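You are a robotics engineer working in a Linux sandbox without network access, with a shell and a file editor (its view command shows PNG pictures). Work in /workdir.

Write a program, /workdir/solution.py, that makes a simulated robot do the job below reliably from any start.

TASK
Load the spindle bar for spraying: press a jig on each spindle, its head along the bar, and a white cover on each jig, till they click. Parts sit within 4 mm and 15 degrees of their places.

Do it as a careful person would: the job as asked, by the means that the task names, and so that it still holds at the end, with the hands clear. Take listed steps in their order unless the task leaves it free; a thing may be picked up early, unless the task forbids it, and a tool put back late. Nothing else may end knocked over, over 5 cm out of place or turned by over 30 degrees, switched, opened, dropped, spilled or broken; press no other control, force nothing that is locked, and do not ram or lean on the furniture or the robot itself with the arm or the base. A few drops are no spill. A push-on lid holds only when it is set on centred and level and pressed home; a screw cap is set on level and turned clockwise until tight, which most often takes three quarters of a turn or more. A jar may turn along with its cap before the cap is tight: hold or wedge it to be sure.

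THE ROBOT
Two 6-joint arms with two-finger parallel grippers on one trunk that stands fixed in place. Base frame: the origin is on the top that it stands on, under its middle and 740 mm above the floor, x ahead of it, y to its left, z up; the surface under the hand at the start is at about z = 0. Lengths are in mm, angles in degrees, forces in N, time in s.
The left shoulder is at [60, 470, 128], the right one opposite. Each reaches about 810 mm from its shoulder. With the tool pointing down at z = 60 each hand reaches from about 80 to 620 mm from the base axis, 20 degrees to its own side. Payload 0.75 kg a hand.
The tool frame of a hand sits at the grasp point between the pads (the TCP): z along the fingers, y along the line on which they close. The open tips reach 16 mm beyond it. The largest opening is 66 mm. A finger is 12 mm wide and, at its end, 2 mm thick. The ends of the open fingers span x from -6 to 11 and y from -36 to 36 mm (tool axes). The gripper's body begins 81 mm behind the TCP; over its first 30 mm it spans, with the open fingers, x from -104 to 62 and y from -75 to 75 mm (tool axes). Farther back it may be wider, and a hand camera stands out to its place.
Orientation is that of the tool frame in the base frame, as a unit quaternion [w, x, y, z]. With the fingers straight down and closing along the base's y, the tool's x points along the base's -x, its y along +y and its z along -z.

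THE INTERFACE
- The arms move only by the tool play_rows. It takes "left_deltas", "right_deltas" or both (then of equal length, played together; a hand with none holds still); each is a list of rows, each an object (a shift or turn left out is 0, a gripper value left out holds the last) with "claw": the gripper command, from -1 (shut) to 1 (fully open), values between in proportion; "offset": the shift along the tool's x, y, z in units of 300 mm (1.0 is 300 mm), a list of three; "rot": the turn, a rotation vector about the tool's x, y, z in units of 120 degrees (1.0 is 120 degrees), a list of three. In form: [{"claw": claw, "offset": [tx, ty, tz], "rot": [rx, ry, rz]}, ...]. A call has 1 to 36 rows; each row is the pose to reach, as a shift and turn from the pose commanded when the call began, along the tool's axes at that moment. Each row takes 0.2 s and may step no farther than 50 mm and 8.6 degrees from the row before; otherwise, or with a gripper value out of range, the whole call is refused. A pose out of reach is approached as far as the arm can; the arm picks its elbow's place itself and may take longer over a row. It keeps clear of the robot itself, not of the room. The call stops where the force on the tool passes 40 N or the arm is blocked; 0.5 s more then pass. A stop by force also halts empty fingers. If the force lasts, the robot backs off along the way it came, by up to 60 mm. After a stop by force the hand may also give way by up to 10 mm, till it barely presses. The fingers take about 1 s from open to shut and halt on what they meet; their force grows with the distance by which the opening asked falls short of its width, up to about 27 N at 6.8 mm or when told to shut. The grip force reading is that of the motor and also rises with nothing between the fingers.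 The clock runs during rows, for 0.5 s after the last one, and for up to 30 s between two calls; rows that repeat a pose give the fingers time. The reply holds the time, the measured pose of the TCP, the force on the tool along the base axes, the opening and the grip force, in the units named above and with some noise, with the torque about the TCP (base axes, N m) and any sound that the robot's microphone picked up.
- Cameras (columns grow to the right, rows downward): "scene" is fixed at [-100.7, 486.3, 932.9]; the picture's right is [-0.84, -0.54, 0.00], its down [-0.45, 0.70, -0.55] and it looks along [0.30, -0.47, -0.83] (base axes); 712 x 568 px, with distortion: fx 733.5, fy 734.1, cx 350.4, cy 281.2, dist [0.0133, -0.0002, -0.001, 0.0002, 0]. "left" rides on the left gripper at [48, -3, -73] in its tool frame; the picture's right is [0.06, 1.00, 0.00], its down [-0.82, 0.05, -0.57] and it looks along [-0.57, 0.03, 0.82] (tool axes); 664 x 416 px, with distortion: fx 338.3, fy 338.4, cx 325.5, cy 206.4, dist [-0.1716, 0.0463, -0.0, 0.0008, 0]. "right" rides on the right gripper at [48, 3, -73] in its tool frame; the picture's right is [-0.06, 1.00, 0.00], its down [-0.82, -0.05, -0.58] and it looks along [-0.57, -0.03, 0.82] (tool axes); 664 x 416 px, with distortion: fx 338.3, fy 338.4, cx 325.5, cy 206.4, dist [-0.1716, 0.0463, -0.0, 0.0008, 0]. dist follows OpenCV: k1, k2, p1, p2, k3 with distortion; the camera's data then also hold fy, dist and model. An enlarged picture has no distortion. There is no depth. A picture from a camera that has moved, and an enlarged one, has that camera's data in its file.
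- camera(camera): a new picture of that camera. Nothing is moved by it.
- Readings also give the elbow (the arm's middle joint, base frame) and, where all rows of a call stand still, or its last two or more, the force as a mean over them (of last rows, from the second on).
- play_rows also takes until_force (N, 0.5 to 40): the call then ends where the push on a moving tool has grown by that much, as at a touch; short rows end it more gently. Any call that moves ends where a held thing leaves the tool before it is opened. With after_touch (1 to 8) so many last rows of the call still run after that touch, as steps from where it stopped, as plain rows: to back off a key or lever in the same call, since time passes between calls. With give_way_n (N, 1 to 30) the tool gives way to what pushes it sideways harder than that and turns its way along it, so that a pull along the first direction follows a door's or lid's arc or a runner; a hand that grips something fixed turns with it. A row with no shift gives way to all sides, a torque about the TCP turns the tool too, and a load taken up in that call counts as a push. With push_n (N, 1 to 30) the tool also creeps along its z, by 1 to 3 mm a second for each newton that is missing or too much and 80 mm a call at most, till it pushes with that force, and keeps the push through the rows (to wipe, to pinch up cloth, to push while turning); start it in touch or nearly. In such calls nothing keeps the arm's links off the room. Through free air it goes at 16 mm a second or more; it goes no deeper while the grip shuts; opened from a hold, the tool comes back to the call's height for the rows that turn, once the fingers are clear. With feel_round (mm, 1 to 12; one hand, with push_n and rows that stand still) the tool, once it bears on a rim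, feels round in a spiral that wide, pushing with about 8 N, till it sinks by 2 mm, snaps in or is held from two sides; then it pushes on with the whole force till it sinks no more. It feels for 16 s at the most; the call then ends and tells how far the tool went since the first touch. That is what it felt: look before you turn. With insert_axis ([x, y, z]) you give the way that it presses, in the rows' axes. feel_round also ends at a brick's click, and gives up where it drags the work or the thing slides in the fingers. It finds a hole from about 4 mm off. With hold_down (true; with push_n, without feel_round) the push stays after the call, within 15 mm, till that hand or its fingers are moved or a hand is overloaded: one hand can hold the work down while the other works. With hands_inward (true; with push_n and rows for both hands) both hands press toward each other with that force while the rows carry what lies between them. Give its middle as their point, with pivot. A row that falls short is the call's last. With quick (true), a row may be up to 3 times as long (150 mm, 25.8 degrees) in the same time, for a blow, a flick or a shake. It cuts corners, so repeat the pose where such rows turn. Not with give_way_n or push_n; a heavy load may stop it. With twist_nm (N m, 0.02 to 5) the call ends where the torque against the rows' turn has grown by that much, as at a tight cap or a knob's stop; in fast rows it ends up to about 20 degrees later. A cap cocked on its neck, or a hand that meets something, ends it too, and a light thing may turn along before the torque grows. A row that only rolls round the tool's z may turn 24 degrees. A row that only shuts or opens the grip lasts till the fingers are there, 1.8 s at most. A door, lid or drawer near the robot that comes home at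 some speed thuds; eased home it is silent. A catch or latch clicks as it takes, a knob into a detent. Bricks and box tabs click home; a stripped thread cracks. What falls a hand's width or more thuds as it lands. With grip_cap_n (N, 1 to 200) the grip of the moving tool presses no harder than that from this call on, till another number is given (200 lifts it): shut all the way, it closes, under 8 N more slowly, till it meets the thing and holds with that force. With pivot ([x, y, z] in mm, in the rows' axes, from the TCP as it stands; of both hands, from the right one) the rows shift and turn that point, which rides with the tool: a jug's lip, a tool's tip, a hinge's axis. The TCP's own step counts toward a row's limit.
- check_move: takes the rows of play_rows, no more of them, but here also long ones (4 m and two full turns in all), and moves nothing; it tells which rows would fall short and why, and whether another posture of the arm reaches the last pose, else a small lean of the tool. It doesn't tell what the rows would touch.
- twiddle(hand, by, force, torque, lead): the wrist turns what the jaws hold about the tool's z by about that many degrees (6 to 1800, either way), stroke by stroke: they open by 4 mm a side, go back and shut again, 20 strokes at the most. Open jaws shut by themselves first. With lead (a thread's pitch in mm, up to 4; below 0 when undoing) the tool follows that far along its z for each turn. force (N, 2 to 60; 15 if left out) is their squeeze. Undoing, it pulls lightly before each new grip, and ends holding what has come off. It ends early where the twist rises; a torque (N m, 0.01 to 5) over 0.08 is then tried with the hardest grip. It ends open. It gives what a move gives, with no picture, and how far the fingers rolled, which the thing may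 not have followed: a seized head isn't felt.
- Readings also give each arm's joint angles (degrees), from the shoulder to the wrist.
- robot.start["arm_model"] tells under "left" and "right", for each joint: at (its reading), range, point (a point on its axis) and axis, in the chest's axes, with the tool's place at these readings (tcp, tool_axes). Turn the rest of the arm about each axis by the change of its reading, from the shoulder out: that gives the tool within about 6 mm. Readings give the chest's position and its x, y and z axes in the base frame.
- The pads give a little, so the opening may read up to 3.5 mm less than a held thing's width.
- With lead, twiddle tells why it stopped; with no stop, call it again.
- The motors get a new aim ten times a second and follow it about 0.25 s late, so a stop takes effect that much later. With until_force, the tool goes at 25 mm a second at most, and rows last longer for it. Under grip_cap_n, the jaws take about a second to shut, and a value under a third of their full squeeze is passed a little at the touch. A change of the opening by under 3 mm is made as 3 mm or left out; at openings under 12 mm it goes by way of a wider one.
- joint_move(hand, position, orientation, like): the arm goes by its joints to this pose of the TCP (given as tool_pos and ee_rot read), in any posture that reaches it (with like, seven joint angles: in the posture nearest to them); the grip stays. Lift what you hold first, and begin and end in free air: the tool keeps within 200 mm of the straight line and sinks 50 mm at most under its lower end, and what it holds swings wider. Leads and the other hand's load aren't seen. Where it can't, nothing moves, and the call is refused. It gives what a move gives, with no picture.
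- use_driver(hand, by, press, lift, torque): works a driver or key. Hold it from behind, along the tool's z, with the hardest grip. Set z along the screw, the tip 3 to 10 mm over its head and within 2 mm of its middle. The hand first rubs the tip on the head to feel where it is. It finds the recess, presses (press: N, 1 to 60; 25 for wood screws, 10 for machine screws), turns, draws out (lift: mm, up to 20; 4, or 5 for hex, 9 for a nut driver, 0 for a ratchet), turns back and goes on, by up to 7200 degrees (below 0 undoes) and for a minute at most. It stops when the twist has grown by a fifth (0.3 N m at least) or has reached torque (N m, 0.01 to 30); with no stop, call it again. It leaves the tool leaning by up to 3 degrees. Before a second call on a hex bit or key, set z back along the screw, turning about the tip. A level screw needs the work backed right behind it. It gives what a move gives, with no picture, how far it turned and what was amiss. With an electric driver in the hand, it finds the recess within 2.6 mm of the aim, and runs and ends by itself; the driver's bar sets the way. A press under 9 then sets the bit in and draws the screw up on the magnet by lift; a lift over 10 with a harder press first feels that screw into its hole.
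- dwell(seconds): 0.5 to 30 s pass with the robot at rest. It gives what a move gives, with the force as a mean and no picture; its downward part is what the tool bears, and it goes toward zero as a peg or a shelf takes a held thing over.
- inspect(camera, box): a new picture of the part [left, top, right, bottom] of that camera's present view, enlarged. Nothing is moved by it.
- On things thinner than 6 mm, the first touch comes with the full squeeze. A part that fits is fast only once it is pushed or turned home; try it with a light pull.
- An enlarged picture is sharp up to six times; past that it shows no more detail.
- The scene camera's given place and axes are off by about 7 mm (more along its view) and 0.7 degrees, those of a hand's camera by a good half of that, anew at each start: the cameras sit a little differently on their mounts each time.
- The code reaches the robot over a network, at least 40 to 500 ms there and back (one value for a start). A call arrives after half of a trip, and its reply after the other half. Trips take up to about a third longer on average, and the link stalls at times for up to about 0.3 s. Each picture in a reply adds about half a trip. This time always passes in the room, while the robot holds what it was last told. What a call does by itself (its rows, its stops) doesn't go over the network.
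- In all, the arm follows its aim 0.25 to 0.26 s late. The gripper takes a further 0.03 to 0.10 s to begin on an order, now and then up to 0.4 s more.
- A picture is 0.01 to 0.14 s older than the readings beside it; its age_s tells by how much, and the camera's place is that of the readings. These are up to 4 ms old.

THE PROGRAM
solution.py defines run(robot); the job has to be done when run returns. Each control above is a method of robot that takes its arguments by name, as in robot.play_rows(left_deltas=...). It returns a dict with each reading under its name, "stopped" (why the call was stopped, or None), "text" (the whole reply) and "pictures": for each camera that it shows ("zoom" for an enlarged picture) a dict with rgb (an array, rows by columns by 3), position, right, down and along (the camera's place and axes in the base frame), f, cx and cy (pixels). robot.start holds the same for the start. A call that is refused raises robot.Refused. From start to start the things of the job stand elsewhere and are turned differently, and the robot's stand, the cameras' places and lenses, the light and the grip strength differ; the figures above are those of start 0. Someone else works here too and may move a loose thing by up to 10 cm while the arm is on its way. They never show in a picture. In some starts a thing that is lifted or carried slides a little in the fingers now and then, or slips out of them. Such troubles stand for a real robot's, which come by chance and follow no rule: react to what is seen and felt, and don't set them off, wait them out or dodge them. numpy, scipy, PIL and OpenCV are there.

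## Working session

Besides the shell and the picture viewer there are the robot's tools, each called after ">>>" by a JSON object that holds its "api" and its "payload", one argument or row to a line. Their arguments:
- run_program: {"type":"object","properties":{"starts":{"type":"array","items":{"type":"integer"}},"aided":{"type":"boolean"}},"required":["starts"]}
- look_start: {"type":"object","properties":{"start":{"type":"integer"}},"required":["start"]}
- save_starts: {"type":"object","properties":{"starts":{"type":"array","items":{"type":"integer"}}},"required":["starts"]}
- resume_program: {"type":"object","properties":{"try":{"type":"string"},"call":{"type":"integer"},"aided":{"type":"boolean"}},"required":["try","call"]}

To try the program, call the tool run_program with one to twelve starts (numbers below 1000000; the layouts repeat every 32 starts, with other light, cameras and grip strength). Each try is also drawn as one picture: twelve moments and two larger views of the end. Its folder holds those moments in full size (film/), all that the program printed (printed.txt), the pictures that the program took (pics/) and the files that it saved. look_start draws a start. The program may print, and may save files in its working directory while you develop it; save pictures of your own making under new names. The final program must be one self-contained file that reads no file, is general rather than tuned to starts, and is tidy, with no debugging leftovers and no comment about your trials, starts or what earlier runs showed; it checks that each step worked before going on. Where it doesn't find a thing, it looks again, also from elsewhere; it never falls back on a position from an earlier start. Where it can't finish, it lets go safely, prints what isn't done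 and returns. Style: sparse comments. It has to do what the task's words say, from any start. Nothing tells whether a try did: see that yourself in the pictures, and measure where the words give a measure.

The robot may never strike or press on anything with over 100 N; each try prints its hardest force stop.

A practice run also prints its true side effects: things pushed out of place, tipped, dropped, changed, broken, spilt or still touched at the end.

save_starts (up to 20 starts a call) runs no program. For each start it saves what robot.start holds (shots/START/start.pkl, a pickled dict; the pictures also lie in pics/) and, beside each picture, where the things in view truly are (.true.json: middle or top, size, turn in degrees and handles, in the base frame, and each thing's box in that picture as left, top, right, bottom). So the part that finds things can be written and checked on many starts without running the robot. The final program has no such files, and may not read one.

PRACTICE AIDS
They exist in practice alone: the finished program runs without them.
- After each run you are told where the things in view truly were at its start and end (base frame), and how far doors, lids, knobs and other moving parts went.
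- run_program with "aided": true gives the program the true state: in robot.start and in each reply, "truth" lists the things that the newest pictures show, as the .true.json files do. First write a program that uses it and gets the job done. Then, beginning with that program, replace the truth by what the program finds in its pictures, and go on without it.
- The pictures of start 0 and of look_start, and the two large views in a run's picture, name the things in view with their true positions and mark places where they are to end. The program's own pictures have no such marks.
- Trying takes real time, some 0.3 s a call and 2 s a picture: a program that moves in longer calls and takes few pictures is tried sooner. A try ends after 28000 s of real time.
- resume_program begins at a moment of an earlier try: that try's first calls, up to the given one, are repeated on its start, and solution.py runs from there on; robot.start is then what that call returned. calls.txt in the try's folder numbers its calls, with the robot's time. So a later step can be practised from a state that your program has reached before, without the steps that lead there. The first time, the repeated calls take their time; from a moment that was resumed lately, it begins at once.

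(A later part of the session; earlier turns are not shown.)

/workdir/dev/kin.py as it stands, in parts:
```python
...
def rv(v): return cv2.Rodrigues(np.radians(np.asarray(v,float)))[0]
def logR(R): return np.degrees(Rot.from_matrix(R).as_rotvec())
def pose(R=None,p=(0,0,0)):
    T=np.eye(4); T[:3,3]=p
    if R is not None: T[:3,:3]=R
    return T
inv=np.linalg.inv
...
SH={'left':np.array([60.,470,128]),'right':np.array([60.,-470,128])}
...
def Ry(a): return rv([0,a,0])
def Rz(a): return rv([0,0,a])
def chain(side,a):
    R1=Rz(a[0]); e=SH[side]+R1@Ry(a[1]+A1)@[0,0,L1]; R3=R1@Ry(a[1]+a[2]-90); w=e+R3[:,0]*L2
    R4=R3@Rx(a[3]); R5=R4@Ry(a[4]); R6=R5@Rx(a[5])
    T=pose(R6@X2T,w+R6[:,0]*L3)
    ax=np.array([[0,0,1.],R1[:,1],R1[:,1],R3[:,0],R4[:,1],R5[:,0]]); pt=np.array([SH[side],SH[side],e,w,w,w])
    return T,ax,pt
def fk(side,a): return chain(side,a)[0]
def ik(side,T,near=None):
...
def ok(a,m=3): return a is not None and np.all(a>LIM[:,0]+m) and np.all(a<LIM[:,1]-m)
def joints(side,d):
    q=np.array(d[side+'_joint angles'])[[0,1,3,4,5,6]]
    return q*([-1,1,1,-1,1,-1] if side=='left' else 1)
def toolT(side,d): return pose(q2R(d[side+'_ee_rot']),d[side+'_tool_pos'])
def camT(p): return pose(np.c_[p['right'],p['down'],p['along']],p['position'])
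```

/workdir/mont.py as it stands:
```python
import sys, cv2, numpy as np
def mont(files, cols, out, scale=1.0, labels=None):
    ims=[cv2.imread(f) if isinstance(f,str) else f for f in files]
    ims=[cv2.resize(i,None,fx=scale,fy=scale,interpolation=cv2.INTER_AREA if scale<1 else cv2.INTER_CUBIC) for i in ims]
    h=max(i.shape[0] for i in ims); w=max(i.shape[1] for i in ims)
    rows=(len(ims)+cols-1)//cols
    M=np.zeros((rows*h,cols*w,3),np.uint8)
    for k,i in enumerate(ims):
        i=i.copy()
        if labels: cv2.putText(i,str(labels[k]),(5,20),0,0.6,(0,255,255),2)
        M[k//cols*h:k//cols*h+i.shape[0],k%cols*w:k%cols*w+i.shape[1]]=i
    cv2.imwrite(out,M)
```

```bash
cd /workdir; cat > dev/drv.py <<'E'
LOG=[]
MOUNT={'left':pose(rv([-28.03,-26.44,83.6]),[48,-2.8,-73.1]),'right':pose(rv([-26.87,-28.52,90.22]),[47.5,2.8,-73.4])}
def plain(d): return {a:b for a,b in d.items() if a not in('pictures','text')}
class H:
    def __init__(s,robot,side):
        s.r=robot; s.side=side; s.read(robot.start); s.c=s.T.copy(); s.ca=s.a.copy()
    def read(s,d):
        s.d=d; s.T=toolT(s.side,d); s.a=joints(s.side,d)
    def play(s,Ts,claw=None,**k):
        d=None
        while Ts:
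            rows=[]; last=s.c
            for T in Ts[:36]:
                D=inv(s.c)@T; r=logR(D[:3,:3])
                if rows and np.linalg.norm(r)>120: break
                rows.append({'offset':[float(x) for x in D[:3,3]/300],'rot':[float(x) for x in r/120]}); last=T
                if claw is not None: rows[-1]['claw']=claw
            Ts=Ts[len(rows):]
            d=s.r.play_rows(**{s.side+'_deltas':rows},**k); s.read(d); s.c=last
            if d['stopped']:
                print('STOP',d['stopped']); s.c=s.T.copy(); Ts=[]
            s.ca=ik(s.side,s.c,s.a)
        LOG.append(('go',s.side,s.c.copy(),plain(d)))
        return d
    def jpath(s,a,step=40,astep=7):
        n=1
        while True:
            Ts=[fk(s.side,s.ca+(a-s.ca)*t) for t in np.linspace(0,1,n+1)]
            m=max(max(np.linalg.norm(A[:3,3]-B[:3,3])/step,np.linalg.norm(logR(A[:3,:3].T@B[:3,:3]))/astep) for A,B in zip(Ts,Ts[1:]))
            m=max(m,np.abs(a-s.ca).max()/n/12)
            if m<=1: return Ts[1:]
            n=max(n+1,int(n*m))
    def goj(s,a,hold=1,**k):
        Ts=s.jpath(np.array(a,float)); return s.play(Ts+[Ts[-1]]*hold,**k)
    def line(s,T,step=20,astep=6,hold=1,**k):
        dp=T[:3,3]-s.c[:3,3]; dr=logR(s.c[:3,:3].T@T[:3,:3]); n=max(1,int(np.ceil(max(np.linalg.norm(dp)/step,np.linalg.norm(dr)/astep))))
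        return s.play([pose(s.c[:3,:3]@rv(dr*t),s.c[:3,3]+dp*t) for t in list(np.arange(1,n+1)/n)+[1]*hold],**k)
    def pic(s,box=None,cam=None,tag=''):
        cam=cam or s.side
        d=s.r.camera(camera=cam) if box is None else s.r.inspect(camera=cam,box=[int(b) for b in box])
        p=list(d['pictures'].values())[0]
        LOG.append(('pic',cam,box,p,s.a.copy(),s.T.copy(),d.get('truth'),tag)); return p
    def viewT(s,target,dist,az,el,roll=0):
        R=Rz(az)@Ry(el)@np.array([[0,0,1.],[1,0,0],[0,1,0]])@Rz(roll)
        return pose(R,np.array(target)-dist*R[:,2])@inv(MOUNT[s.side])
GP=np.array([[x,y,z,1] for x,y,z in [(0,36,16),(0,-36,16),(62,25,-70),(62,-25,-70),(-104,25,-90),(-104,-25,-90),(-104,25,-120),(-104,-25,-120),(25,75,-81),(-25,75,-81),(25,-75,-81),(-25,-75,-81),(40,40,-200),(-40,40,-200),(40,-40,-200),(-40,-40,-200)]],float)
def free(side,a,zmin=60,xleaf=470):
    P=(GP@fk(side,a).T)[:,:3]
    return P[:,2].min()>zmin and np.all((P[:,0]<xleaf+0.3*P[:,2]-15)|(P[:,2]>300)) and np.hypot(P[:,0],P[:,1]).min()>90 and np.hypot(*(P[:,:2]-SH[side][:2]).T).min()>130
def pathfree(h,a,**k): return all(free(h.side,h.ca+(a-h.ca)*t,**k) for t in np.linspace(0,1,12)[1:])
def dump(): pickle.dump(LOG,open('log.pkl','wb'))
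PARK={'left':np.array([5,-25,100,0,100,0.]),'right':np.array([-5,-25,100,0,100,0.])}
E
cat dev/kin.py dev/drv.py > solution.py; cat >> solution.py <<'E'
def run(robot):
    L=H(robot,'left'); R=H(robot,'right'); rng=np.random.default_rng(1)
    R.goj(PARK['right'])
    for h in (L,R):
        n=0
        while n<45:
            tg=[rng.uniform(330,540),rng.uniform(-100,200),rng.uniform(0,60)]
            T=h.viewT(tg,rng.uniform(220,420),rng.uniform(-100,100),rng.uniform(15,85),rng.uniform(-40,40)+180*(rng.random()<.25))
            a=ik(h.side,T)
            if not ok(a,8) or a[4]<15 or not pathfree(h,a): continue
            h.goj(a,hold=2); h.pic(); n+=1
        h.goj(PARK[h.side])
    dump()
E
```

```text
(no output)
```

>>> {"api": "run_program", "payload": {
  "starts": [0,2],
  "aided": true
}}

```text
start 0: the program ran to its end; ended at 438 s after 215 calls; force stops 0; side effects: none; picture: runs/005_start0/film.png
truly, at the start (base frame, mm): clean jig middle [356.0, 349.0, 8.0], turned -166.0 degrees; clean jig middle [158.0, 91.0, 8.0], turned 85.0 degrees; clean jig middle [346.0, -5.0, 8.0], turned -139.0 degrees; clean jig middle [191.0, 247.0, 8.0], turned -73.0 degrees; clean jig middle [265.0, 39.0, 12.0], turned -38.0 degrees; clean jig middle [346.0, 251.0, 8.0], turned 162.0 degrees; bare cover middle [109.0, -10.0, 12.0], turned -165.0 degrees; bare cover middle [375.0, 125.0, 12.0], turned 85.0 degrees; bare cover middle [185.0, -16.0, 12.0], turned -99.0 degrees; bare cover middle [396.0, -305.0, 12.0], turned 118.0 degrees; bare cover middle [182.0, -264.0, 12.0], turned 116.0 degrees; bare cover middle [243.0, -161.0, 20.0], turned -90.0 degrees; supply blister tray middle [285.0, -120.0, 8.0], turned -90.0 degrees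; leaflet middle [587.0, 70.0, 133.0], turned -87.0 degrees
truly, at the end (base frame, mm): clean jig middle [356.0, 349.0, 8.0], turned -166.0 degrees; clean jig middle [158.0, 91.0, 8.0], turned 85.0 degrees; clean jig middle [346.0, -5.0, 8.0], turned -139.0 degrees; clean jig middle [191.0, 247.0, 8.0], turned -73.0 degrees; clean jig middle [265.0, 39.0, 12.0], turned -38.0 degrees; clean jig middle [346.0, 251.0, 8.0], turned 162.0 degrees; bare cover middle [109.0, -10.0, 12.0], turned -165.0 degrees; bare cover middle [375.0, 125.0, 12.0], turned 85.0 degrees; bare cover middle [185.0, -16.0, 12.0], turned -99.0 degrees; bare cover middle [396.0, -305.0, 12.0], turned 118.0 degrees; bare cover middle [182.0, -264.0, 12.0], turned 116.0 degrees; bare cover middle [243.0, -161.0, 20.0], turned -90.0 degrees

start 2: the program ran to its end; ended at 408 s after 215 calls; force stops 0; side effects: none; picture: runs/005_start2/film.png
truly, at the start (base frame, mm): clean jig middle [434.0, 204.0, 30.0], turned -95.0 degrees; clean jig middle [441.0, 358.0, 50.0], turned -149.0 degrees; clean jig middle [376.0, 35.0, 8.0], turned -162.0 degrees; clean jig middle [189.0, 19.0, 8.0], turned -26.0 degrees; clean jig middle [142.0, 289.0, 8.0], turned 62.0 degrees; clean jig middle [375.0, 124.0, 15.0], turned 134.0 degrees; bare cover middle [162.0, 57.0, 12.0], turned -122.0 degrees; bare cover middle [177.0, -88.0, 12.0], turned -101.0 degrees; bare cover middle [285.0, 12.0, 12.0], turned 94.0 degrees; bare cover middle [335.0, -194.0, 20.0], turned -86.0 degrees; bare cover middle [219.0, -227.0, 12.0], turned 84.0 degrees; bare cover middle [293.0, -197.0, 20.0], turned -86.0 degrees; supply blister tray middle [332.0, -153.0, 8.0], turned -86.0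 degrees; leaflet middle [588.0, 62.0, 133.0], turned -86.0 degrees
truly, at the end (base frame, mm): clean jig middle [434.0, 204.0, 30.0], turned -95.0 degrees; clean jig middle [441.0, 358.0, 50.0], turned -149.0 degrees; clean jig middle [376.0, 35.0, 8.0], turned -162.0 degrees; clean jig middle [189.0, 19.0, 8.0], turned -26.0 degrees; clean jig middle [142.0, 289.0, 8.0], turned 62.0 degrees; clean jig middle [375.0, 124.0, 15.0], turned 134.0 degrees; bare cover middle [162.0, 57.0, 12.0], turned -122.0 degrees; bare cover middle [177.0, -88.0, 12.0], turned -101.0 degrees; bare cover middle [285.0, 12.0, 12.0], turned 94.0 degrees; bare cover middle [335.0, -194.0, 20.0], turned -86.0 degrees; bare cover middle [219.0, -227.0, 12.0], turned 84.0 degrees; bare cover middle [293.0, -197.0, 20.0], turned -86.0 degrees
```

```bash
cd /workdir; cat runs/005_start0/printed.txt | head; python3 -c "
from mont import *
import glob
f=sorted(glob.glob('runs/005_start2/pics/*left.png'))[1:7]+sorted(glob.glob('runs/005_start2/pics/*right.png'))[1:7]
mont(f,4,'v/a.png',0.7)
"
```

```text
(no output)
```

View /workdir/v/a.png

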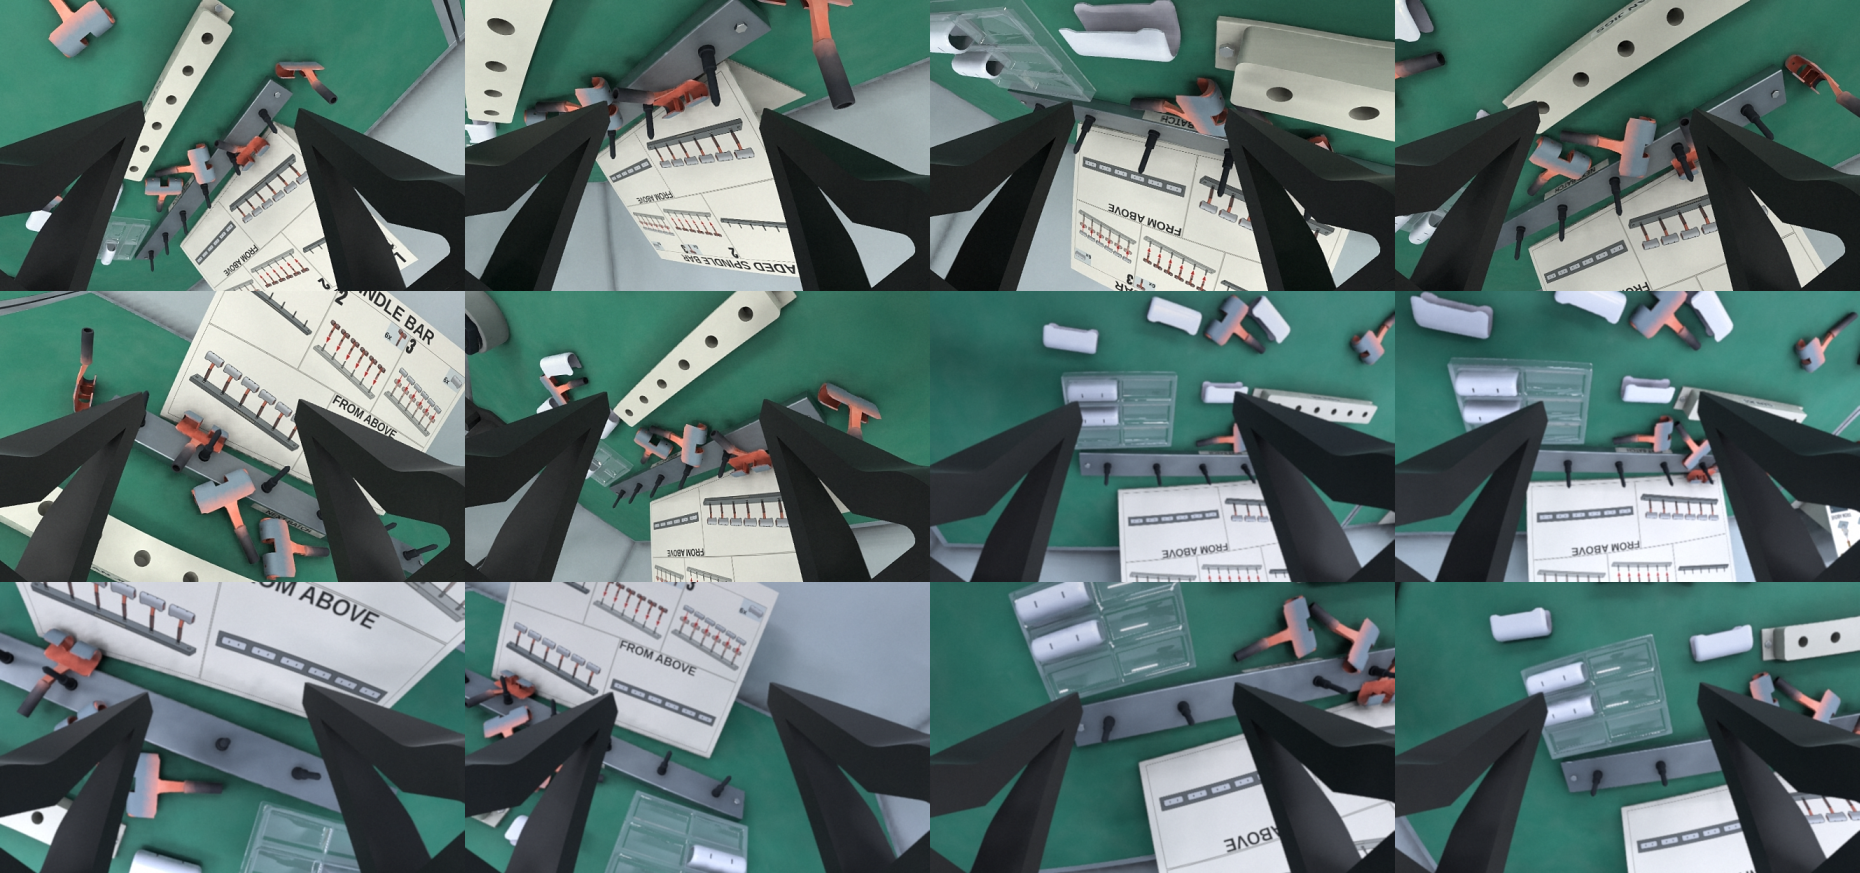

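```bash
cd /workdir; cat > sfm.py <<'E'
import sys; sys.path.insert(0,'dev')
from kin import *
import scipy.sparse as sp, scipy.sparse.linalg as sl
np.set_printoptions(precision=2,suppress=True,linewidth=200)
def undist(p,uv):
    K=np.array([[p['f'],0,p['cx']],[0,p.get('fy',p['f']),p['cy']],[0,0,1]])
    return cv2.undistortPointsIter(np.asarray(uv,np.float64).reshape(-1,1,2),K,p.get('dist',np.zeros(5)),None,None,(3,30,1e-9)).reshape(-1,2)
def run(name):
    L=[e for e in pickle.load(open(f'runs/{name}/log.pkl','rb')) if e[0]=='pic']
    masks={}
    for side in ('left','right'):
        g=np.array([cv2.cvtColor(e[3]['rgb'],cv2.COLOR_RGB2GRAY) for e in L if e[1]==side]); m=np.percentile(g,85,axis=0)<85
        masks[side]=(cv2.dilate(m.astype(np.uint8),np.ones((11,11)))==0).astype(np.uint8)
    sift=cv2.SIFT_create(1500,contrastThreshold=0.02); F=[]
    for e in L:
        k,d=sift.detectAndCompute(cv2.cvtColor(e[3]['rgb'],cv2.COLOR_RGB2GRAY),masks[e[1]])
        d=np.sqrt(d/d.sum(1,keepdims=True)); uv=np.array([q.pt for q in k])-0.25
        F.append((undist(e[3],uv),d))
    C=np.array([camT(e[3]) for e in L]); n=len(L); pairs=[]
    for i in range(n):
        for j in range(i):
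            S=F[i][1]@F[j][1].T; b=S.argmax(1); top=np.partition(S,-2,axis=1)[:,-2:]
            g=(np.sqrt(np.maximum(2-2*top[:,1],0))<.75*np.sqrt(2-2*top[:,0]))&(S.argmax(0)[b]==np.arange(len(b)))
            ia=np.where(g)[0]; ib=b[g]
            ra=np.c_[F[i][0][ia],np.ones(len(ia))]@C[i,:3,:3].T; rb=np.c_[F[j][0][ib],np.ones(len(ia))]@C[j,:3,:3].T
            ra/=np.linalg.norm(ra,axis=1,keepdims=True); rb/=np.linalg.norm(rb,axis=1,keepdims=True)
            t=C[j,:3,3]-C[i,:3,3]; nn=np.cross(ra,rb); g=np.abs(nn@t)/np.linalg.norm(nn,axis=1)<50
            ia,ib=ia[g],ib[g]
            if len(ia)<15: continue
            E,m=cv2.findEssentialMat(F[i][0][ia],F[j][0][ib],np.eye(3),cv2.USAC_DEFAULT,.999,1/338)
            if m is None or m.sum()<14: continue
            m=m.ravel()>0; pairs.append((i,j,ia[m],ib[m]))
    par={}
    def find(x):
        while par.setdefault(x,x)!=x: par[x]=par[par[x]]; x=par[x]
        return x
    mem={}
    for i,j,ia,ib in sorted(pairs,key=lambda p:-len(p[2])):
        for a,b in zip(ia,ib):
            x,y=find((i,a)),find((j,b))
            if x==y: continue
            mx,my=mem.setdefault(x,{i}),mem.setdefault(y,{j})
            if mx&my: continue
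            par[x]=y; my|=mx
    tr={}
    for x in list(par): tr.setdefault(find(x),[]).append(x)
    tr=[t for t in tr.values() if len(t)>=3]
    ci=np.array([i for t in tr for i,a in t]); pi=np.array([k for k,t in enumerate(tr) for _ in t]); ob=np.array([F[i][0][a] for t in tr for i,a in t])
    r=np.einsum('nij,nj->ni',C[ci,:3,:3],np.c_[ob,np.ones(len(ob))]); r/=np.linalg.norm(r,axis=1,keepdims=True)
    P=np.eye(3)-r[:,:,None]*r[:,None]; A=np.zeros((len(tr),3,3)); b=np.zeros((len(tr),3)); np.add.at(A,pi,P); np.add.at(b,pi,np.einsum('nij,nj->ni',P,C[ci,:3,3]))
    X=np.linalg.solve(A+1e-4*np.eye(3),(b+1e-4*np.array([450,50,50]))[...,None])[...,0]
    C0=C.copy()
    def sk(v):
        z=np.zeros(len(v)); return np.stack([np.c_[z,-v[:,2],v[:,1]],np.c_[v[:,2],z,-v[:,0]],np.c_[-v[:,1],v[:,0],z]],1)
    for it in range(40):
        c=max(.5,20*.8**it)
        D=X[pi]-C[ci,:3,3]; Y=np.einsum('nji,nj->ni',C[ci,:3,:3],D); z=np.maximum(Y[:,2],30); res=(Y[:,:2]/z[:,None]-ob)*338
        w=1/np.sqrt(1+(res**2).sum(1)/c/c)*(Y[:,2]>30)
        J=np.zeros((len(ob),2,3)); J[:,0,0]=J[:,1,1]=1/z; J[:,:,2]=-Y[:,:2]/z[:,None]**2; J=338*J@C[ci,:3,:3].transpose(0,2,1)*w[:,None,None]
        JJ=np.concatenate([-J,J@sk(D),J],2); cols=np.c_[ci[:,None]*6+np.arange(6),6*n+pi[:,None]*3+np.arange(3)]
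        M=sp.csr_matrix((JJ.ravel(),(np.repeat(np.arange(2*len(ob)),9),np.repeat(cols,2,0).ravel())),shape=(2*len(ob),6*n+3*len(X)))
        pw=np.r_[np.tile([1/30]*3+[1/.3]*3,n)**2,np.full(3*len(X),1e-5)]; pr=np.r_[np.array([np.r_[a[:3,3]-b[:3,3],np.radians(logR(a[:3,:3]@b[:3,:3].T))] for a,b in zip(C,C0)]).ravel(),np.zeros(3*len(X))]
        Hh=(M.T@M+sp.diags(pw)).tocsc(); dx=-sl.spsolve(Hh,M.T@(res*w[:,None]).ravel()+pw*pr)
        for i in range(n): C[i,:3,3]+=dx[6*i:6*i+3]; C[i,:3,:3]=rv(np.degrees(dx[6*i+3:6*i+6]))@C[i,:3,:3]
        X+=dx[6*n:].reshape(-1,3)
    e=np.linalg.norm(res,axis=1); print(len(tr),len(ob),np.percentile(e,[50,80,95]))
    info=[Hh[6*i:6*i+6,6*i:6*i+6].toarray() for i in range(n)]
    cnt=np.bincount(ci[e<1],minlength=n)
    pickle.dump(dict(C=C,C0=C0,cnt=cnt,info=info,a=[e[4] for e in L],side=[e[1] for e in L],X=X,ci=ci,pi=pi,ob=ob,e=e),open(f'runs/{name}/sfm.pkl','wb'))
    print(cnt)
    for i in list(range(8))+list(range(45,53)): print(L[i][4],cnt[i],C[i,:3,3]-C0[i,:3,3],logR(C[i,:3,:3]@C0[i,:3,:3].T))
if __name__=='__main__':
    for n in sys.argv[1:]: run(n)
E
time python3 sfm.py 005_start0 005_start2
```

```text
3104 27372 [ 0.44 12.4  78.61]
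[185  65 194 182 335 131 202 130 175 256 207  92  82 191 189 135 104  99 168  74 202 243 181 124 267 254 266 256 125 113  83 237 230  75 223 384  86 283  96  35 215  51 251 247  99 324 345  99 368
 106 138  80 253 159 198 244  77 152 156 227 228 221 165 247 132 236 371 396 311 207 333 353 179 225 322 450  88  77  78 258 230  70  75 380 286  34 177 206 222 313]
[-50.8 -29.6 119.   17.9  82.    8.9] 185 [-2.24  0.24 -0.54] [ 1.65 -0.66 -1.37]
[-23.5 -19.3 143.4 -25.6  17.2  54.2] 65 [-4.94 -0.42 -4.1 ] [ 2.07 -0.65 -2.19]
[ -75.     9.6  117.7   57.3   29.9 -107.6] 194 [-1.45 -5.92 -2.89] [ 1.32 -1.93 -1.87]
[-59.9   0.8 106.4  14.   69.3 -25.9] 182 [-1.69 -1.4  -1.98] [ 1.23 -0.86 -1.97]
[-81.6   7.5 125.   84.   83.2  27.3] 335 [-0.88 -2.67  3.48] [ 1.97 -0.52 -0.91]
[-16.1 -17.6 118.  -18.8  80.2  37. ] 131 [-4.85  1.36 -1.93] [ 1.29 -0.52 -1.78]
[-76.6 -12.1 111.7  18.8  73.9 -87.6] 202 [ 0.38 -5.64 -0.76] [ 1.12 -1.32 -1.62]
[ -70.6    3.9   96.1   15.2   77.3 -105.4] 130 [ 1.72 -6.25 -1.86] [ 1.29 -1.2  -1.67]
[62.6 -3.9 84.6  9.3 90.8 51.9] 324 [2.81 3.17 2.17] [-1.33  0.01 -3.39]
[72.3 -3.8 95.7  1.1 69.1 54.1] 345 [0.93 0.87 1.22] [-0.44  0.39 -3.01]
[  62.9   31.1   63.9  -34.7   55.7 -133.5] 99 [2.28 4.81 3.2 ] [ 1.64  0.52 -2.17]
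[ 84.2   3.3 112.6 -84.7  66.9 -91.3] 368 [-1.9   1.56  4.21] [3.67 0.04 0.54]
[44.2 20.7 67.7 13.9 88.9 49.4] 106 [4.66 6.95 2.23] [-2.02  0.72 -3.19]
[50.9 18.8 66.2 16.4 99.1 58.8] 138 [3.84 6.37 1.46] [-2.35 -0.14 -3.16]
[46.2 27.3 69.5 13.3 80.7 32.8] 80 [1.31 4.97 0.99] [-1.81  0.23 -3.06]
[ 64.2  12.4 106.7 -39.9  50.5  33.6] 253 [-0.8   1.82 -0.33] [ 1.61 -0.6  -1.92]
2757 22835 [ 0.43  5.01 75.8 ]
[122  86 152 111 244 110 117 100 134 211 156  67  74 167 160  70  90  63 128  64 133 217 121 113 249 227 196 192 108 115  61 188 197  52 201 242  81 187  65  21 198  29 182 198  87 301 286 110 366
 125  88  50 269 173 201 218  89 111 116 213 215 200 160 295  94 247 344 402 336 168 328 302 141 155 273 410  69  84  69 227 212  68  53 375 269   0 178 206 179 251]
[-49.9 -29.8 119.2  17.2  81.4  10. ] 122 [-1.68  0.74 -0.62] [-1.19  1.69  0.84]
[-23.3 -20.1 143.4 -26.9  18.1  55.5] 86 [ 0.56 -1.85  2.54] [-2.28  0.92  1.67]
[ -75.4    9.9  117.3   56.9   30.3 -107.8] 152 [ 4.67  6.28 -1.14] [0.29 0.66 3.63]
[-59.9   0.7 106.5  13.5  69.5 -25.5] 111 [-2.82  4.22  2.89] [-0.27  1.7   1.77]
[-81.6   7.1 125.4  83.8  83.   27.3] 244 [4.03 6.4  3.02] [-0.45  0.79  2.83]
[-15.2 -17.7 118.  -19.3  80.6  37.6] 110 [-2.57 -4.19  2.32] [-2.3   0.63  0.99]
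[-76.5 -12.7 112.1  18.4  73.7 -87.7] 117 [-3.2   3.62  0.32] [0.84 2.03 1.7 ]
[ -70.7    3.5   96.5   15.3   77.1 -105.3] 100 [-3.53  3.52  1.33] [0.65 2.31 1.66]
[63.  -3.7 84.2  9.4 90.8 52.4] 301 [ 2.06 -3.86 -7.14] [-4.64 -0.71 -1.44]
[72.7 -3.3 96.1  1.4 69.  54.5] 286 [ 4.11 -4.24 -7.15] [-4.19 -1.25 -1.4 ]
[  62.8   31.    64.2  -34.5   55.3 -133.6] 110 [ 4.27 -5.43 -0.03] [-2.66 -0.66 -3.57]
[ 84.4   3.6 112.6 -84.8  67.5 -91. ] 366 [ 3.89 -2.28  9.19] [ 2.07 -4.38 -2.9 ]
[44.1 20.8 67.8 13.8 89.1 49.6] 125 [-4.65 -0.58 -3.31] [-4.79  0.66 -0.91]
[50.9 18.9 66.  16.4 99.4 58.8] 88 [-1.91 -1.78 -4.78] [-5.17 -0.09 -0.78]
[46.1 28.1 68.5 13.1 80.9 33.1] 50 [-4.99 -1.8  -0.81] [-4.67  0.67 -0.52]
[ 64.4  12.6 106.7 -39.9  50.4  34. ] 269 [ 4.53 -2.29  1.76] [-2.68 -2.5  -2.45]
real	6m7.497s
user	6m40.240s
sys	0m9.650s
```

```bash
cd /workdir; cat > errfit.py <<'E'
import sys; sys.path.insert(0,'dev')
from kin import *
from scipy.optimize import least_squares
np.set_printoptions(precision=2,suppress=True,linewidth=200)
MOUNT={'left':pose(rv([-28.03,-26.44,83.6]),[48,-2.8,-73.1]),'right':pose(rv([-26.87,-28.52,90.22]),[47.5,2.8,-73.4])}
def tau(side,a):
    T,ax,pt=chain(side,a); s,e,w=pt[0],pt[2],pt[3]
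    ms=[(.79,s+(e-s)*.7,2),(.32,e+(w-e)*.35,3),(.41,e+(w-e)*.84,4),(.115,w+T[:3,2]*47,5),(.6,(T@[-24,0,-100,1])[:3],6)]
    return np.array([sum(np.cross(c-pt[j],[0,0,-9.81e-3*m])@ax[j] for m,c,k in ms if k>j) for j in range(6)])
def main(name):
    S=pickle.load(open(f'runs/{name}/sfm.pkl','rb')); idx=[i for i in range(len(S['C'])) if S['cnt'][i]>60]
    A={i:ik(S['side'][i],S['C0'][i]@inv(MOUNT[S['side'][i]]),S['a'][i]) for i in idx}
    TA={i:tau(S['side'][i],A[i]) for i in idx}
    DR={i:np.sign(S['a'][i]-S['a'][i-1]) for i in idx}
    print('tau range',np.min(list(TA.values()),0),np.max(list(TA.values()),0))
    for feats in (['o'],['o','t'],['o','t','s'],['o','t','d'],['o','t','s','d'],['o','t','s','d','g']):
        def F(i):
            d={'o':np.ones(6),'t':TA[i],'s':np.tanh(TA[i]/.03),'d':DR[i],'g':np.radians(A[i])}; return np.array([d[f] for f in feats])
        FF={i:F(i) for i in idx}; m=6*len(feats)+6
        def res(x,raw=False):
            r=[]
            G=pose(rv(x[:3]),x[3:6])
            for i in idx:
                side=S['side'][i]; p=x[7:][:m] if side=='left' else x[7:][m:]
                T=fk(side,A[i]+(p[6:].reshape(-1,6)*FF[i]).sum(0))@pose(rv(p[:3]),p[3:6])@MOUNT[side]
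                C=S['C'][i].copy(); C[:3,3]*=1+x[6]/100; C=G@C
                r.append(np.r_[T[:3,3]-C[:3,3],logR(T[:3,:3]@C[:3,:3].T)*4])
            if raw: return np.array(r)
            return np.r_[np.ravel(r),x*.1]
        o=least_squares(res,np.zeros(7+2*m),loss='soft_l1',max_nfev=8); r=res(o.x,True)
        print(feats,'rms mm',np.sqrt((r[:,:3]**2).mean(0)),'deg',np.sqrt((r[:,3:]**2).mean(0))/4,'gauge',o.x[:7])
        if len(feats) in(2,4,5):
          for k in (0,1): print('   ',*[f'{f}{v}' for f,v in zip(['m']+feats,o.x[7:][k*m:(k+1)*m].reshape(-1,6))])
if __name__=='__main__':
    for n in sys.argv[1:]: main(n)
E
export OMP_NUM_THREADS=1; time (python3 errfit.py 005_start0 > o1 & python3 errfit.py 005_start2 > o2; wait); cat o1 o2
```

```text
tau range [ 0.    1.73  1.96 -0.46 -0.63 -0.07] [0.   9.12 3.77 0.59 0.45 0.08]
['o'] rms mm [0.48 0.61 0.55] deg [0.07 0.11 0.06] gauge [ 0.08 -0.21 -0.74 -3.12  4.   -1.18  0.18]
['o', 't'] rms mm [2.94 3.24 2.51] deg [0.76 0.62 0.63] gauge [-0.14  0.29  0.26  0.   -0.01 -0.01 -0.13]
    m[-0.13 -0.24  0.55  0.13 -0.16  0.06] o[-0.16  0.09 -0.    0.83  0.08  0.55] t[ 0.   -0.03  0.1  -0.12 -0.   -0.  ]
    m[ 0.31  0.05  0.86  0.07  0.01 -0.03] o[-0.11  0.15 -0.07 -0.    0.02  0.86] t[ 0.    0.07 -0.17 -0.    0.07  0.01]
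['o', 't', 's'] rms mm [2.87 3.05 2.06] deg [0.62 0.55 0.47] gauge [-0.11  0.27  0.21  0.01 -0.   -0.   -0.13]
['o', 't', 'd'] rms mm [2.9  3.13 3.16] deg [0.83 0.65 0.66] gauge [-0.13  0.31  0.25  0.   -0.01 -0.01 -0.13]
['o', 't', 's', 'd'] rms mm [2.74 3.02 2.22] deg [0.85 0.73 0.83] gauge [-0.14  0.28  0.25  0.01 -0.02 -0.01 -0.1 ]
    m[-0.17 -0.22  0.47  0.09 -0.1   0.04] o[-0.19  0.04  0.    0.63  0.06  0.47] t[ 0.    0.04  0.08 -0.08 -0.01 -0.  ] s[-0.    0.04  0.   -0.22  0.02 -0.02] d[-0.05 -0.06  0.1   0.06  0.04  0.05]
    m[ 0.23  0.02  0.63  0.05  0.01 -0.01] o[-0.11  0.09 -0.07  0.02  0.02  0.63] t[ 0.    0.07 -0.19 -0.01  0.04  0.  ] s[-0.    0.09 -0.07  0.04  0.15  0.08] d[ 0.07 -0.06  0.05 -0.03 -0.03  0.12]
['o', 't', 's', 'd', 'g'] rms mm [2.75 2.97 2.1 ] deg [0.85 0.72 0.77] gauge [-0.11  0.27  0.25  0.   -0.02 -0.01 -0.11]
    m[-0.16 -0.24  0.47  0.1  -0.11  0.04] o[-0.13  0.03 -0.01  0.64  0.05  0.47] t[-0.    0.05  0.04 -0.08 -0.01 -0.  ] s[-0.    0.03 -0.01 -0.2   0.01 -0.02] d[-0.08 -0.04  0.09  0.03  0.04  0.05] g[ 0.05 -0.02  0.04  0.16  0.05 -0.03]
    m[ 0.25  0.01  0.68  0.05  0.01 -0.02] o[-0.1   0.09 -0.07  0.01  0.02  0.68] t[-0.    0.07 -0.18 -0.01  0.05  0.  ] s[-0.    0.09 -0.07  0.04  0.16  0.08] d[ 0.08 -0.05  0.06 -0.03 -0.03  0.12] g[-0.01 -0.09 -0.01  0.03  0.02  0.09]
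tau range [ 0.    1.76  1.98 -0.46 -0.63 -0.07] [0.   9.09 3.77 0.59 0.45 0.08]
['o'] rms mm [1.26 1.3  1.06] deg [0.13 0.19 0.09] gauge [-0.28 -0.04 -0.17 -1.6  -1.55  0.19  0.88]
['o', 't'] rms mm [0.79 1.01 0.71] deg [0.13 0.21 0.2 ] gauge [-0.31  0.16 -0.08 -3.6  -2.6   0.24  1.06]
    m[-0.38 -0.47 -0.04  1.32  3.54  1.07] o[ 0.57 -0.35 -0.11 -2.65  1.44 -0.06] t[-0.    0.   -0.07 -0.51 -0.18 -0.02]
    m[-0.3  -0.3   1.    0.39  0.77  2.29] o[ 0.24  0.76 -0.71 -2.86  4.93  0.99] t[ 0.   -0.05 -0.1  -0.17 -0.05  0.06]
['o', 't', 's'] rms mm [1.   1.11 0.81] deg [0.1  0.15 0.09] gauge [-0.3   0.02 -0.11 -2.22 -1.81  0.26  0.91]
['o', 't', 'd'] rms mm [0.8  0.96 0.73] deg [0.18 0.24 0.24] gauge [-0.3   0.17 -0.09 -3.52 -2.49  0.32  0.99]
['o', 't', 's', 'd'] rms mm [0.77 0.99 0.69] deg [0.15 0.15 0.25] gauge [-0.34  0.17 -0.07 -3.78 -2.63  0.31  1.05]
    m[-0.37 -0.46 -0.05  1.36  3.57  1.04] o[ 0.56 -0.17 -0.03 -2.65  1.4  -0.08] t[-0.   -0.   -0.07 -0.22 -0.27 -0.02] s[-0.   -0.17 -0.03 -0.07  0.03 -0.  ] d[-0.02  0.01 -0.02  0.    0.    0.  ]
    m[-0.07 -0.23  1.01  0.66  0.45  1.93] o[ 0.26  0.41 -0.54 -2.79  5.04  1.  ] t[ 0.   -0.05  0.02 -0.47  0.24  0.02] s[-0.    0.41 -0.54  0.05 -0.43  0.06] d[-0.06 -0.02 -0.01 -0.05  0.04 -0.03]
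['o', 't', 's', 'd', 'g'] rms mm [0.6  0.61 0.58] deg [0.07 0.13 0.09] gauge [-0.37  0.3  -0.16 -5.75 -2.87  0.94  0.97]
    m[-0.36 -0.44 -0.1   1.8   3.53  0.19] o[ 0.09 -0.12  0.37 -2.72  1.38 -0.15] t[ 0.   -0.02 -0.08 -0.26 -0.31 -0.11] s[ 0.   -0.12  0.37 -0.03  0.02  0.01] d[ 0.   -0.    0.01  0.02 -0.01 -0.01] g[-0.29 -0.21 -0.33  0.04 -0.13 -0.  ]
    m[-0.03 -0.12  1.11  1.32  0.64  0.84] o[ 0.81  0.55 -0.09 -2.77  4.72  1.1 ] t[ 0.   -0.14  0.05 -0.45  0.14  0.04] s[ 0.    0.55 -0.09  0.04 -0.11  0.02] d[0.01 0.   0.   0.   0.03 0.03] g[-0.43  0.22 -0.38 -0.06 -0.23 -0.05]
real	0m33.887s
user	1m3.972s
sys	0m0.207s
```

```bash
cd /workdir; python3 - <<'E'
s=open('errfit.py').read()
s=s.replace("o=least_squares(res,np.zeros(7+2*m),loss='soft_l1',max_nfev=8); r=res(o.x,True)","""x=np.zeros(7+2*m)
        for it in range(5):
            r0=res(x)
            if it<2: J=np.array([(res(x+1e-3*e)-r0)/1e-3 for e in np.eye(len(x))]).T
            w=1/np.sqrt(1+(r0/(.7 if it else 50))**2); x-=np.linalg.lstsq(J*w[:,None],r0*w,rcond=None)[0]
        class o: pass
        o.x=x; r=res(x,True)""").replace("np.sqrt((r[:,:3]**2).mean(0))","1.48*np.median(abs(r[:,:3]),0)").replace("np.sqrt((r[:,3:]**2).mean(0))","1.48*np.median(abs(r[:,3:]),0)").replace("(2,4,5)","(1,2,3)").replace(",['o','t','d'],['o','t','s','d'],['o','t','s','d','g']",",['o','t','s','d','g']")
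open('errfit.py','w').write(s)
E
export OMP_NUM_THREADS=1; time (python3 errfit.py 005_start0 > o1 & python3 errfit.py 005_start2 > o2; wait); cat o1 o2
```

```text
tau range [ 0.    1.73  1.96 -0.46 -0.63 -0.07] [0.   9.12 3.77 0.59 0.45 0.08]
['o'] rms mm [0.41 0.35 0.51] deg [0.07 0.09 0.05] gauge [ 0.09 -0.23 -0.73 -2.91  4.27 -1.23  0.18]
    m[ 0.08 -0.17  0.89  2.94 -4.18  0.02] o[-0.46  0.33 -0.2   1.6   0.22  0.92]
    m[ 0.03 -0.1   2.25  3.73  0.07 -4.85] o[ 0.47  0.7  -0.41 -1.3   0.11  2.25]
['o', 't'] rms mm [0.44 0.32 0.41] deg [0.05 0.07 0.05] gauge [ 0.1  -0.22 -0.74 -2.92  4.5  -1.22  0.15]
    m[ 0.08 -0.17  0.89  2.87 -4.19  0.06] o[-0.46  0.3  -0.3   1.64  0.22  0.92] t[ 0.    0.    0.04  0.26  0.1  -0.19]
    m[ 0.03 -0.1   2.26  3.69  0.05 -4.85] o[ 0.49  0.86 -0.19 -1.28  0.13  2.26] t[-0.   -0.02 -0.07 -0.17 -0.14 -0.19]
['o', 't', 's'] rms mm [0.46 0.34 0.4 ] deg [0.05 0.09 0.05] gauge [ 0.1  -0.22 -0.74 -2.95  4.51 -1.21  0.15]
    m[ 0.08 -0.17  0.89  2.86 -4.18  0.06] o[-0.46  0.15 -0.15  1.64  0.22  0.92] t[-0.    0.    0.04  0.2   0.15 -0.7 ] s[-0.    0.15 -0.15  0.02 -0.01  0.03]
    m[ 0.02 -0.1   2.26  3.69  0.06 -4.86] o[ 0.49  0.43 -0.1  -1.28  0.13  2.26] t[-0.   -0.02 -0.06 -0.08 -0.16 -0.25] s[-0.    0.43 -0.1  -0.03  0.01  0.  ]
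['o', 't', 's', 'd', 'g'] rms mm [0.37 0.32 0.35] deg [0.07 0.07 0.05] gauge [ 0.11 -0.24 -0.74 -3.25  4.38 -1.63  0.3 ]
tau range [ 0.    1.76  1.98 -0.46 -0.63 -0.07] [0.   9.09 3.77 0.59 0.45 0.08]
['o'] rms mm [0.49 0.33 0.52] deg [0.07 0.11 0.08] gauge [ -0.42   0.42  -0.21 -10.22  -3.95   0.53   1.78]
    m[-0.31 -0.45 -0.14  2.68  3.48 -0.43] o[ 0.27 -0.37 -0.16 -2.73  1.4  -0.15]
    m[-0.08 -0.16  1.11  2.35  0.89  0.4 ] o[ 0.36  0.02 -0.3  -2.73  4.57  1.11]
['o', 't'] rms mm [0.49 0.35 0.42] deg [0.06 0.11 0.07] gauge [ -0.42   0.39  -0.21 -10.34  -3.94   0.49   1.83]
    m[-0.31 -0.44 -0.14  2.79  3.53 -0.59] o[ 0.27 -0.47 -0.06 -2.76  1.39 -0.15] t[-0.    0.01 -0.02 -0.29 -0.09  0.15]
    m[-0.07 -0.15  1.11  2.45  0.89  0.31] o[ 0.37 -0.05 -0.29 -2.76  4.6   1.11] t[ 0.    0.01 -0.    0.05 -0.15  0.34]
['o', 't', 's'] rms mm [0.52 0.34 0.41] deg [0.06 0.1  0.08] gauge [ -0.42   0.39  -0.21 -10.35  -3.97   0.51   1.83]
    m[-0.31 -0.44 -0.14  2.78  3.53 -0.59] o[ 0.27 -0.24 -0.03 -2.76  1.39 -0.15] t[-0.    0.01 -0.02 -0.34 -0.11 -0.82] s[ 0.   -0.24 -0.03  0.01  0.01  0.05]
    m[-0.06 -0.16  1.1   2.43  0.86  0.29] o[ 0.36 -0.03 -0.15 -2.74  4.6   1.11] t[ 0.    0.01  0.   -0.17  0.03 -0.26] s[-0.   -0.03 -0.15  0.07 -0.04  0.04]
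['o', 't', 's', 'd', 'g'] rms mm [0.44 0.33 0.42] deg [0.07 0.1  0.08] gauge [ -0.42   0.4   -0.22 -10.23  -3.85   0.71   1.75]
real	0m6.298s
user	0m12.082s
sys	0m0.125s
```

```bash
cd /workdir; cat > t.py <<'E'
import sys; sys.path.insert(0,'dev')
from kin import *
np.set_printoptions(precision=2,suppress=True,linewidth=200)
from errfit import tau
for name in ('005_start0','005_start2'):
  L=pickle.load(open(f'runs/{name}/log.pkl','rb'))
  for side in ('left','right'):
    G=[e for e in L if e[0]=='go' and e[1]==side]
    a=np.array([joints(side,e[3]) for e in G]); c=np.array([ik(side,e[2],x) for e,x in zip(G,a)])
    d=np.diff(a,axis=0); e=(c-a)[1:]; s=np.sign(d); t=np.array([tau(side,x) for x in a[1:]])
    print(name,side)
    for j in range(6):
        g=abs(d[:,j])>2; A=np.c_[s[g,j],np.ones(g.sum()),t[g,j]-t[g,j].mean()]; k=np.linalg.lstsq(A,e[g,j],rcond=None)[0]
        print('  j',j,k,'res %.2f'%np.std(e[g,j]-A@k),'pct',np.percentile((e*s)[g,j],[0,25,50,75,100]))
E
python3 t.py
```

```text
005_start0 left
  j 0 [0.09 0.09 0.  ] res 0.24 pct [-0.64 -0.04  0.09  0.26  0.74]
  j 1 [ 0.52 -0.36 -0.18] res 0.35 pct [-1.65  0.04  0.4   0.59  1.32]
  j 2 [ 0.18  0.04 -0.26] res 0.71 pct [-3.18  0.1   0.26  0.5   1.94]
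  j 3 [ 0.01 -0.33  0.62] res 0.42 pct [-1.54 -0.37 -0.18  0.3   0.96]
  j 4 [ 0.06 -0.14  0.48] res 0.38 pct [-1.61 -0.13  0.08  0.32  0.72]
  j 5 [ 0.29  0.07 -4.49] res 0.46 pct [-0.8  -0.05  0.2   0.43  1.77]
005_start0 right
  j 0 [ 0.02 -0.03  0.  ] res 0.19 pct [-0.5  -0.1   0.05  0.18  0.34]
  j 1 [ 0.74 -0.08 -0.21] res 0.36 pct [-1.53  0.31  0.67  0.87  1.28]
  j 2 [ 0.32 -0.11  0.04] res 0.60 pct [-2.74  0.14  0.29  0.6   1.24]
  j 3 [0.1  0.11 0.46] res 0.32 pct [-0.9  -0.19  0.06  0.25  0.7 ]
  j 4 [ 0.2  -0.1  -0.29] res 0.27 pct [-0.43 -0.03  0.22  0.38  0.83]
  j 5 [ 0.02  0.02 -0.31] res 0.42 pct [-1.56 -0.17  0.1   0.28  0.66]
005_start2 left
  j 0 [ 0.02 -0.03  0.  ] res 0.28 pct [-0.8  -0.16  0.03  0.22  0.63]
  j 1 [ 0.7  -0.32 -0.25] res 0.41 pct [-2.3   0.27  0.47  0.69  2.22]
  j 2 [ 0.16  0.19 -0.13] res 0.84 pct [-4.06  0.1   0.35  0.51  1.77]
  j 3 [0.2  0.05 1.16] res 0.40 pct [-1.61 -0.17  0.04  0.33  0.87]
  j 4 [ 0.08 -0.21  0.44] res 0.34 pct [-1.28 -0.09  0.1   0.4   0.71]
  j 5 [ 0.18 -0.17 -1.86] res 0.46 pct [-1.53 -0.14  0.22  0.48  1.51]
005_start2 right
  j 0 [0.03 0.01 0.  ] res 0.25 pct [-0.8  -0.1   0.06  0.2   0.4 ]
  j 1 [ 0.72 -0.22 -0.17] res 0.29 pct [-0.53  0.38  0.55  0.82  1.53]
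  j 2 [ 0.41 -0.12 -0.44] res 0.42 pct [-1.24  0.17  0.42  0.61  1.29]
  j 3 [0.19 0.03 0.33] res 0.23 pct [-0.6   0.02  0.11  0.33  0.56]
  j 4 [ 0.19 -0.15  0.3 ] res 0.27 pct [-0.7   0.01  0.2   0.34  1.01]
  j 5 [ 0.18  0.01 -1.4 ] res 0.34 pct [-1.16  0.03  0.25  0.39  0.65]
```

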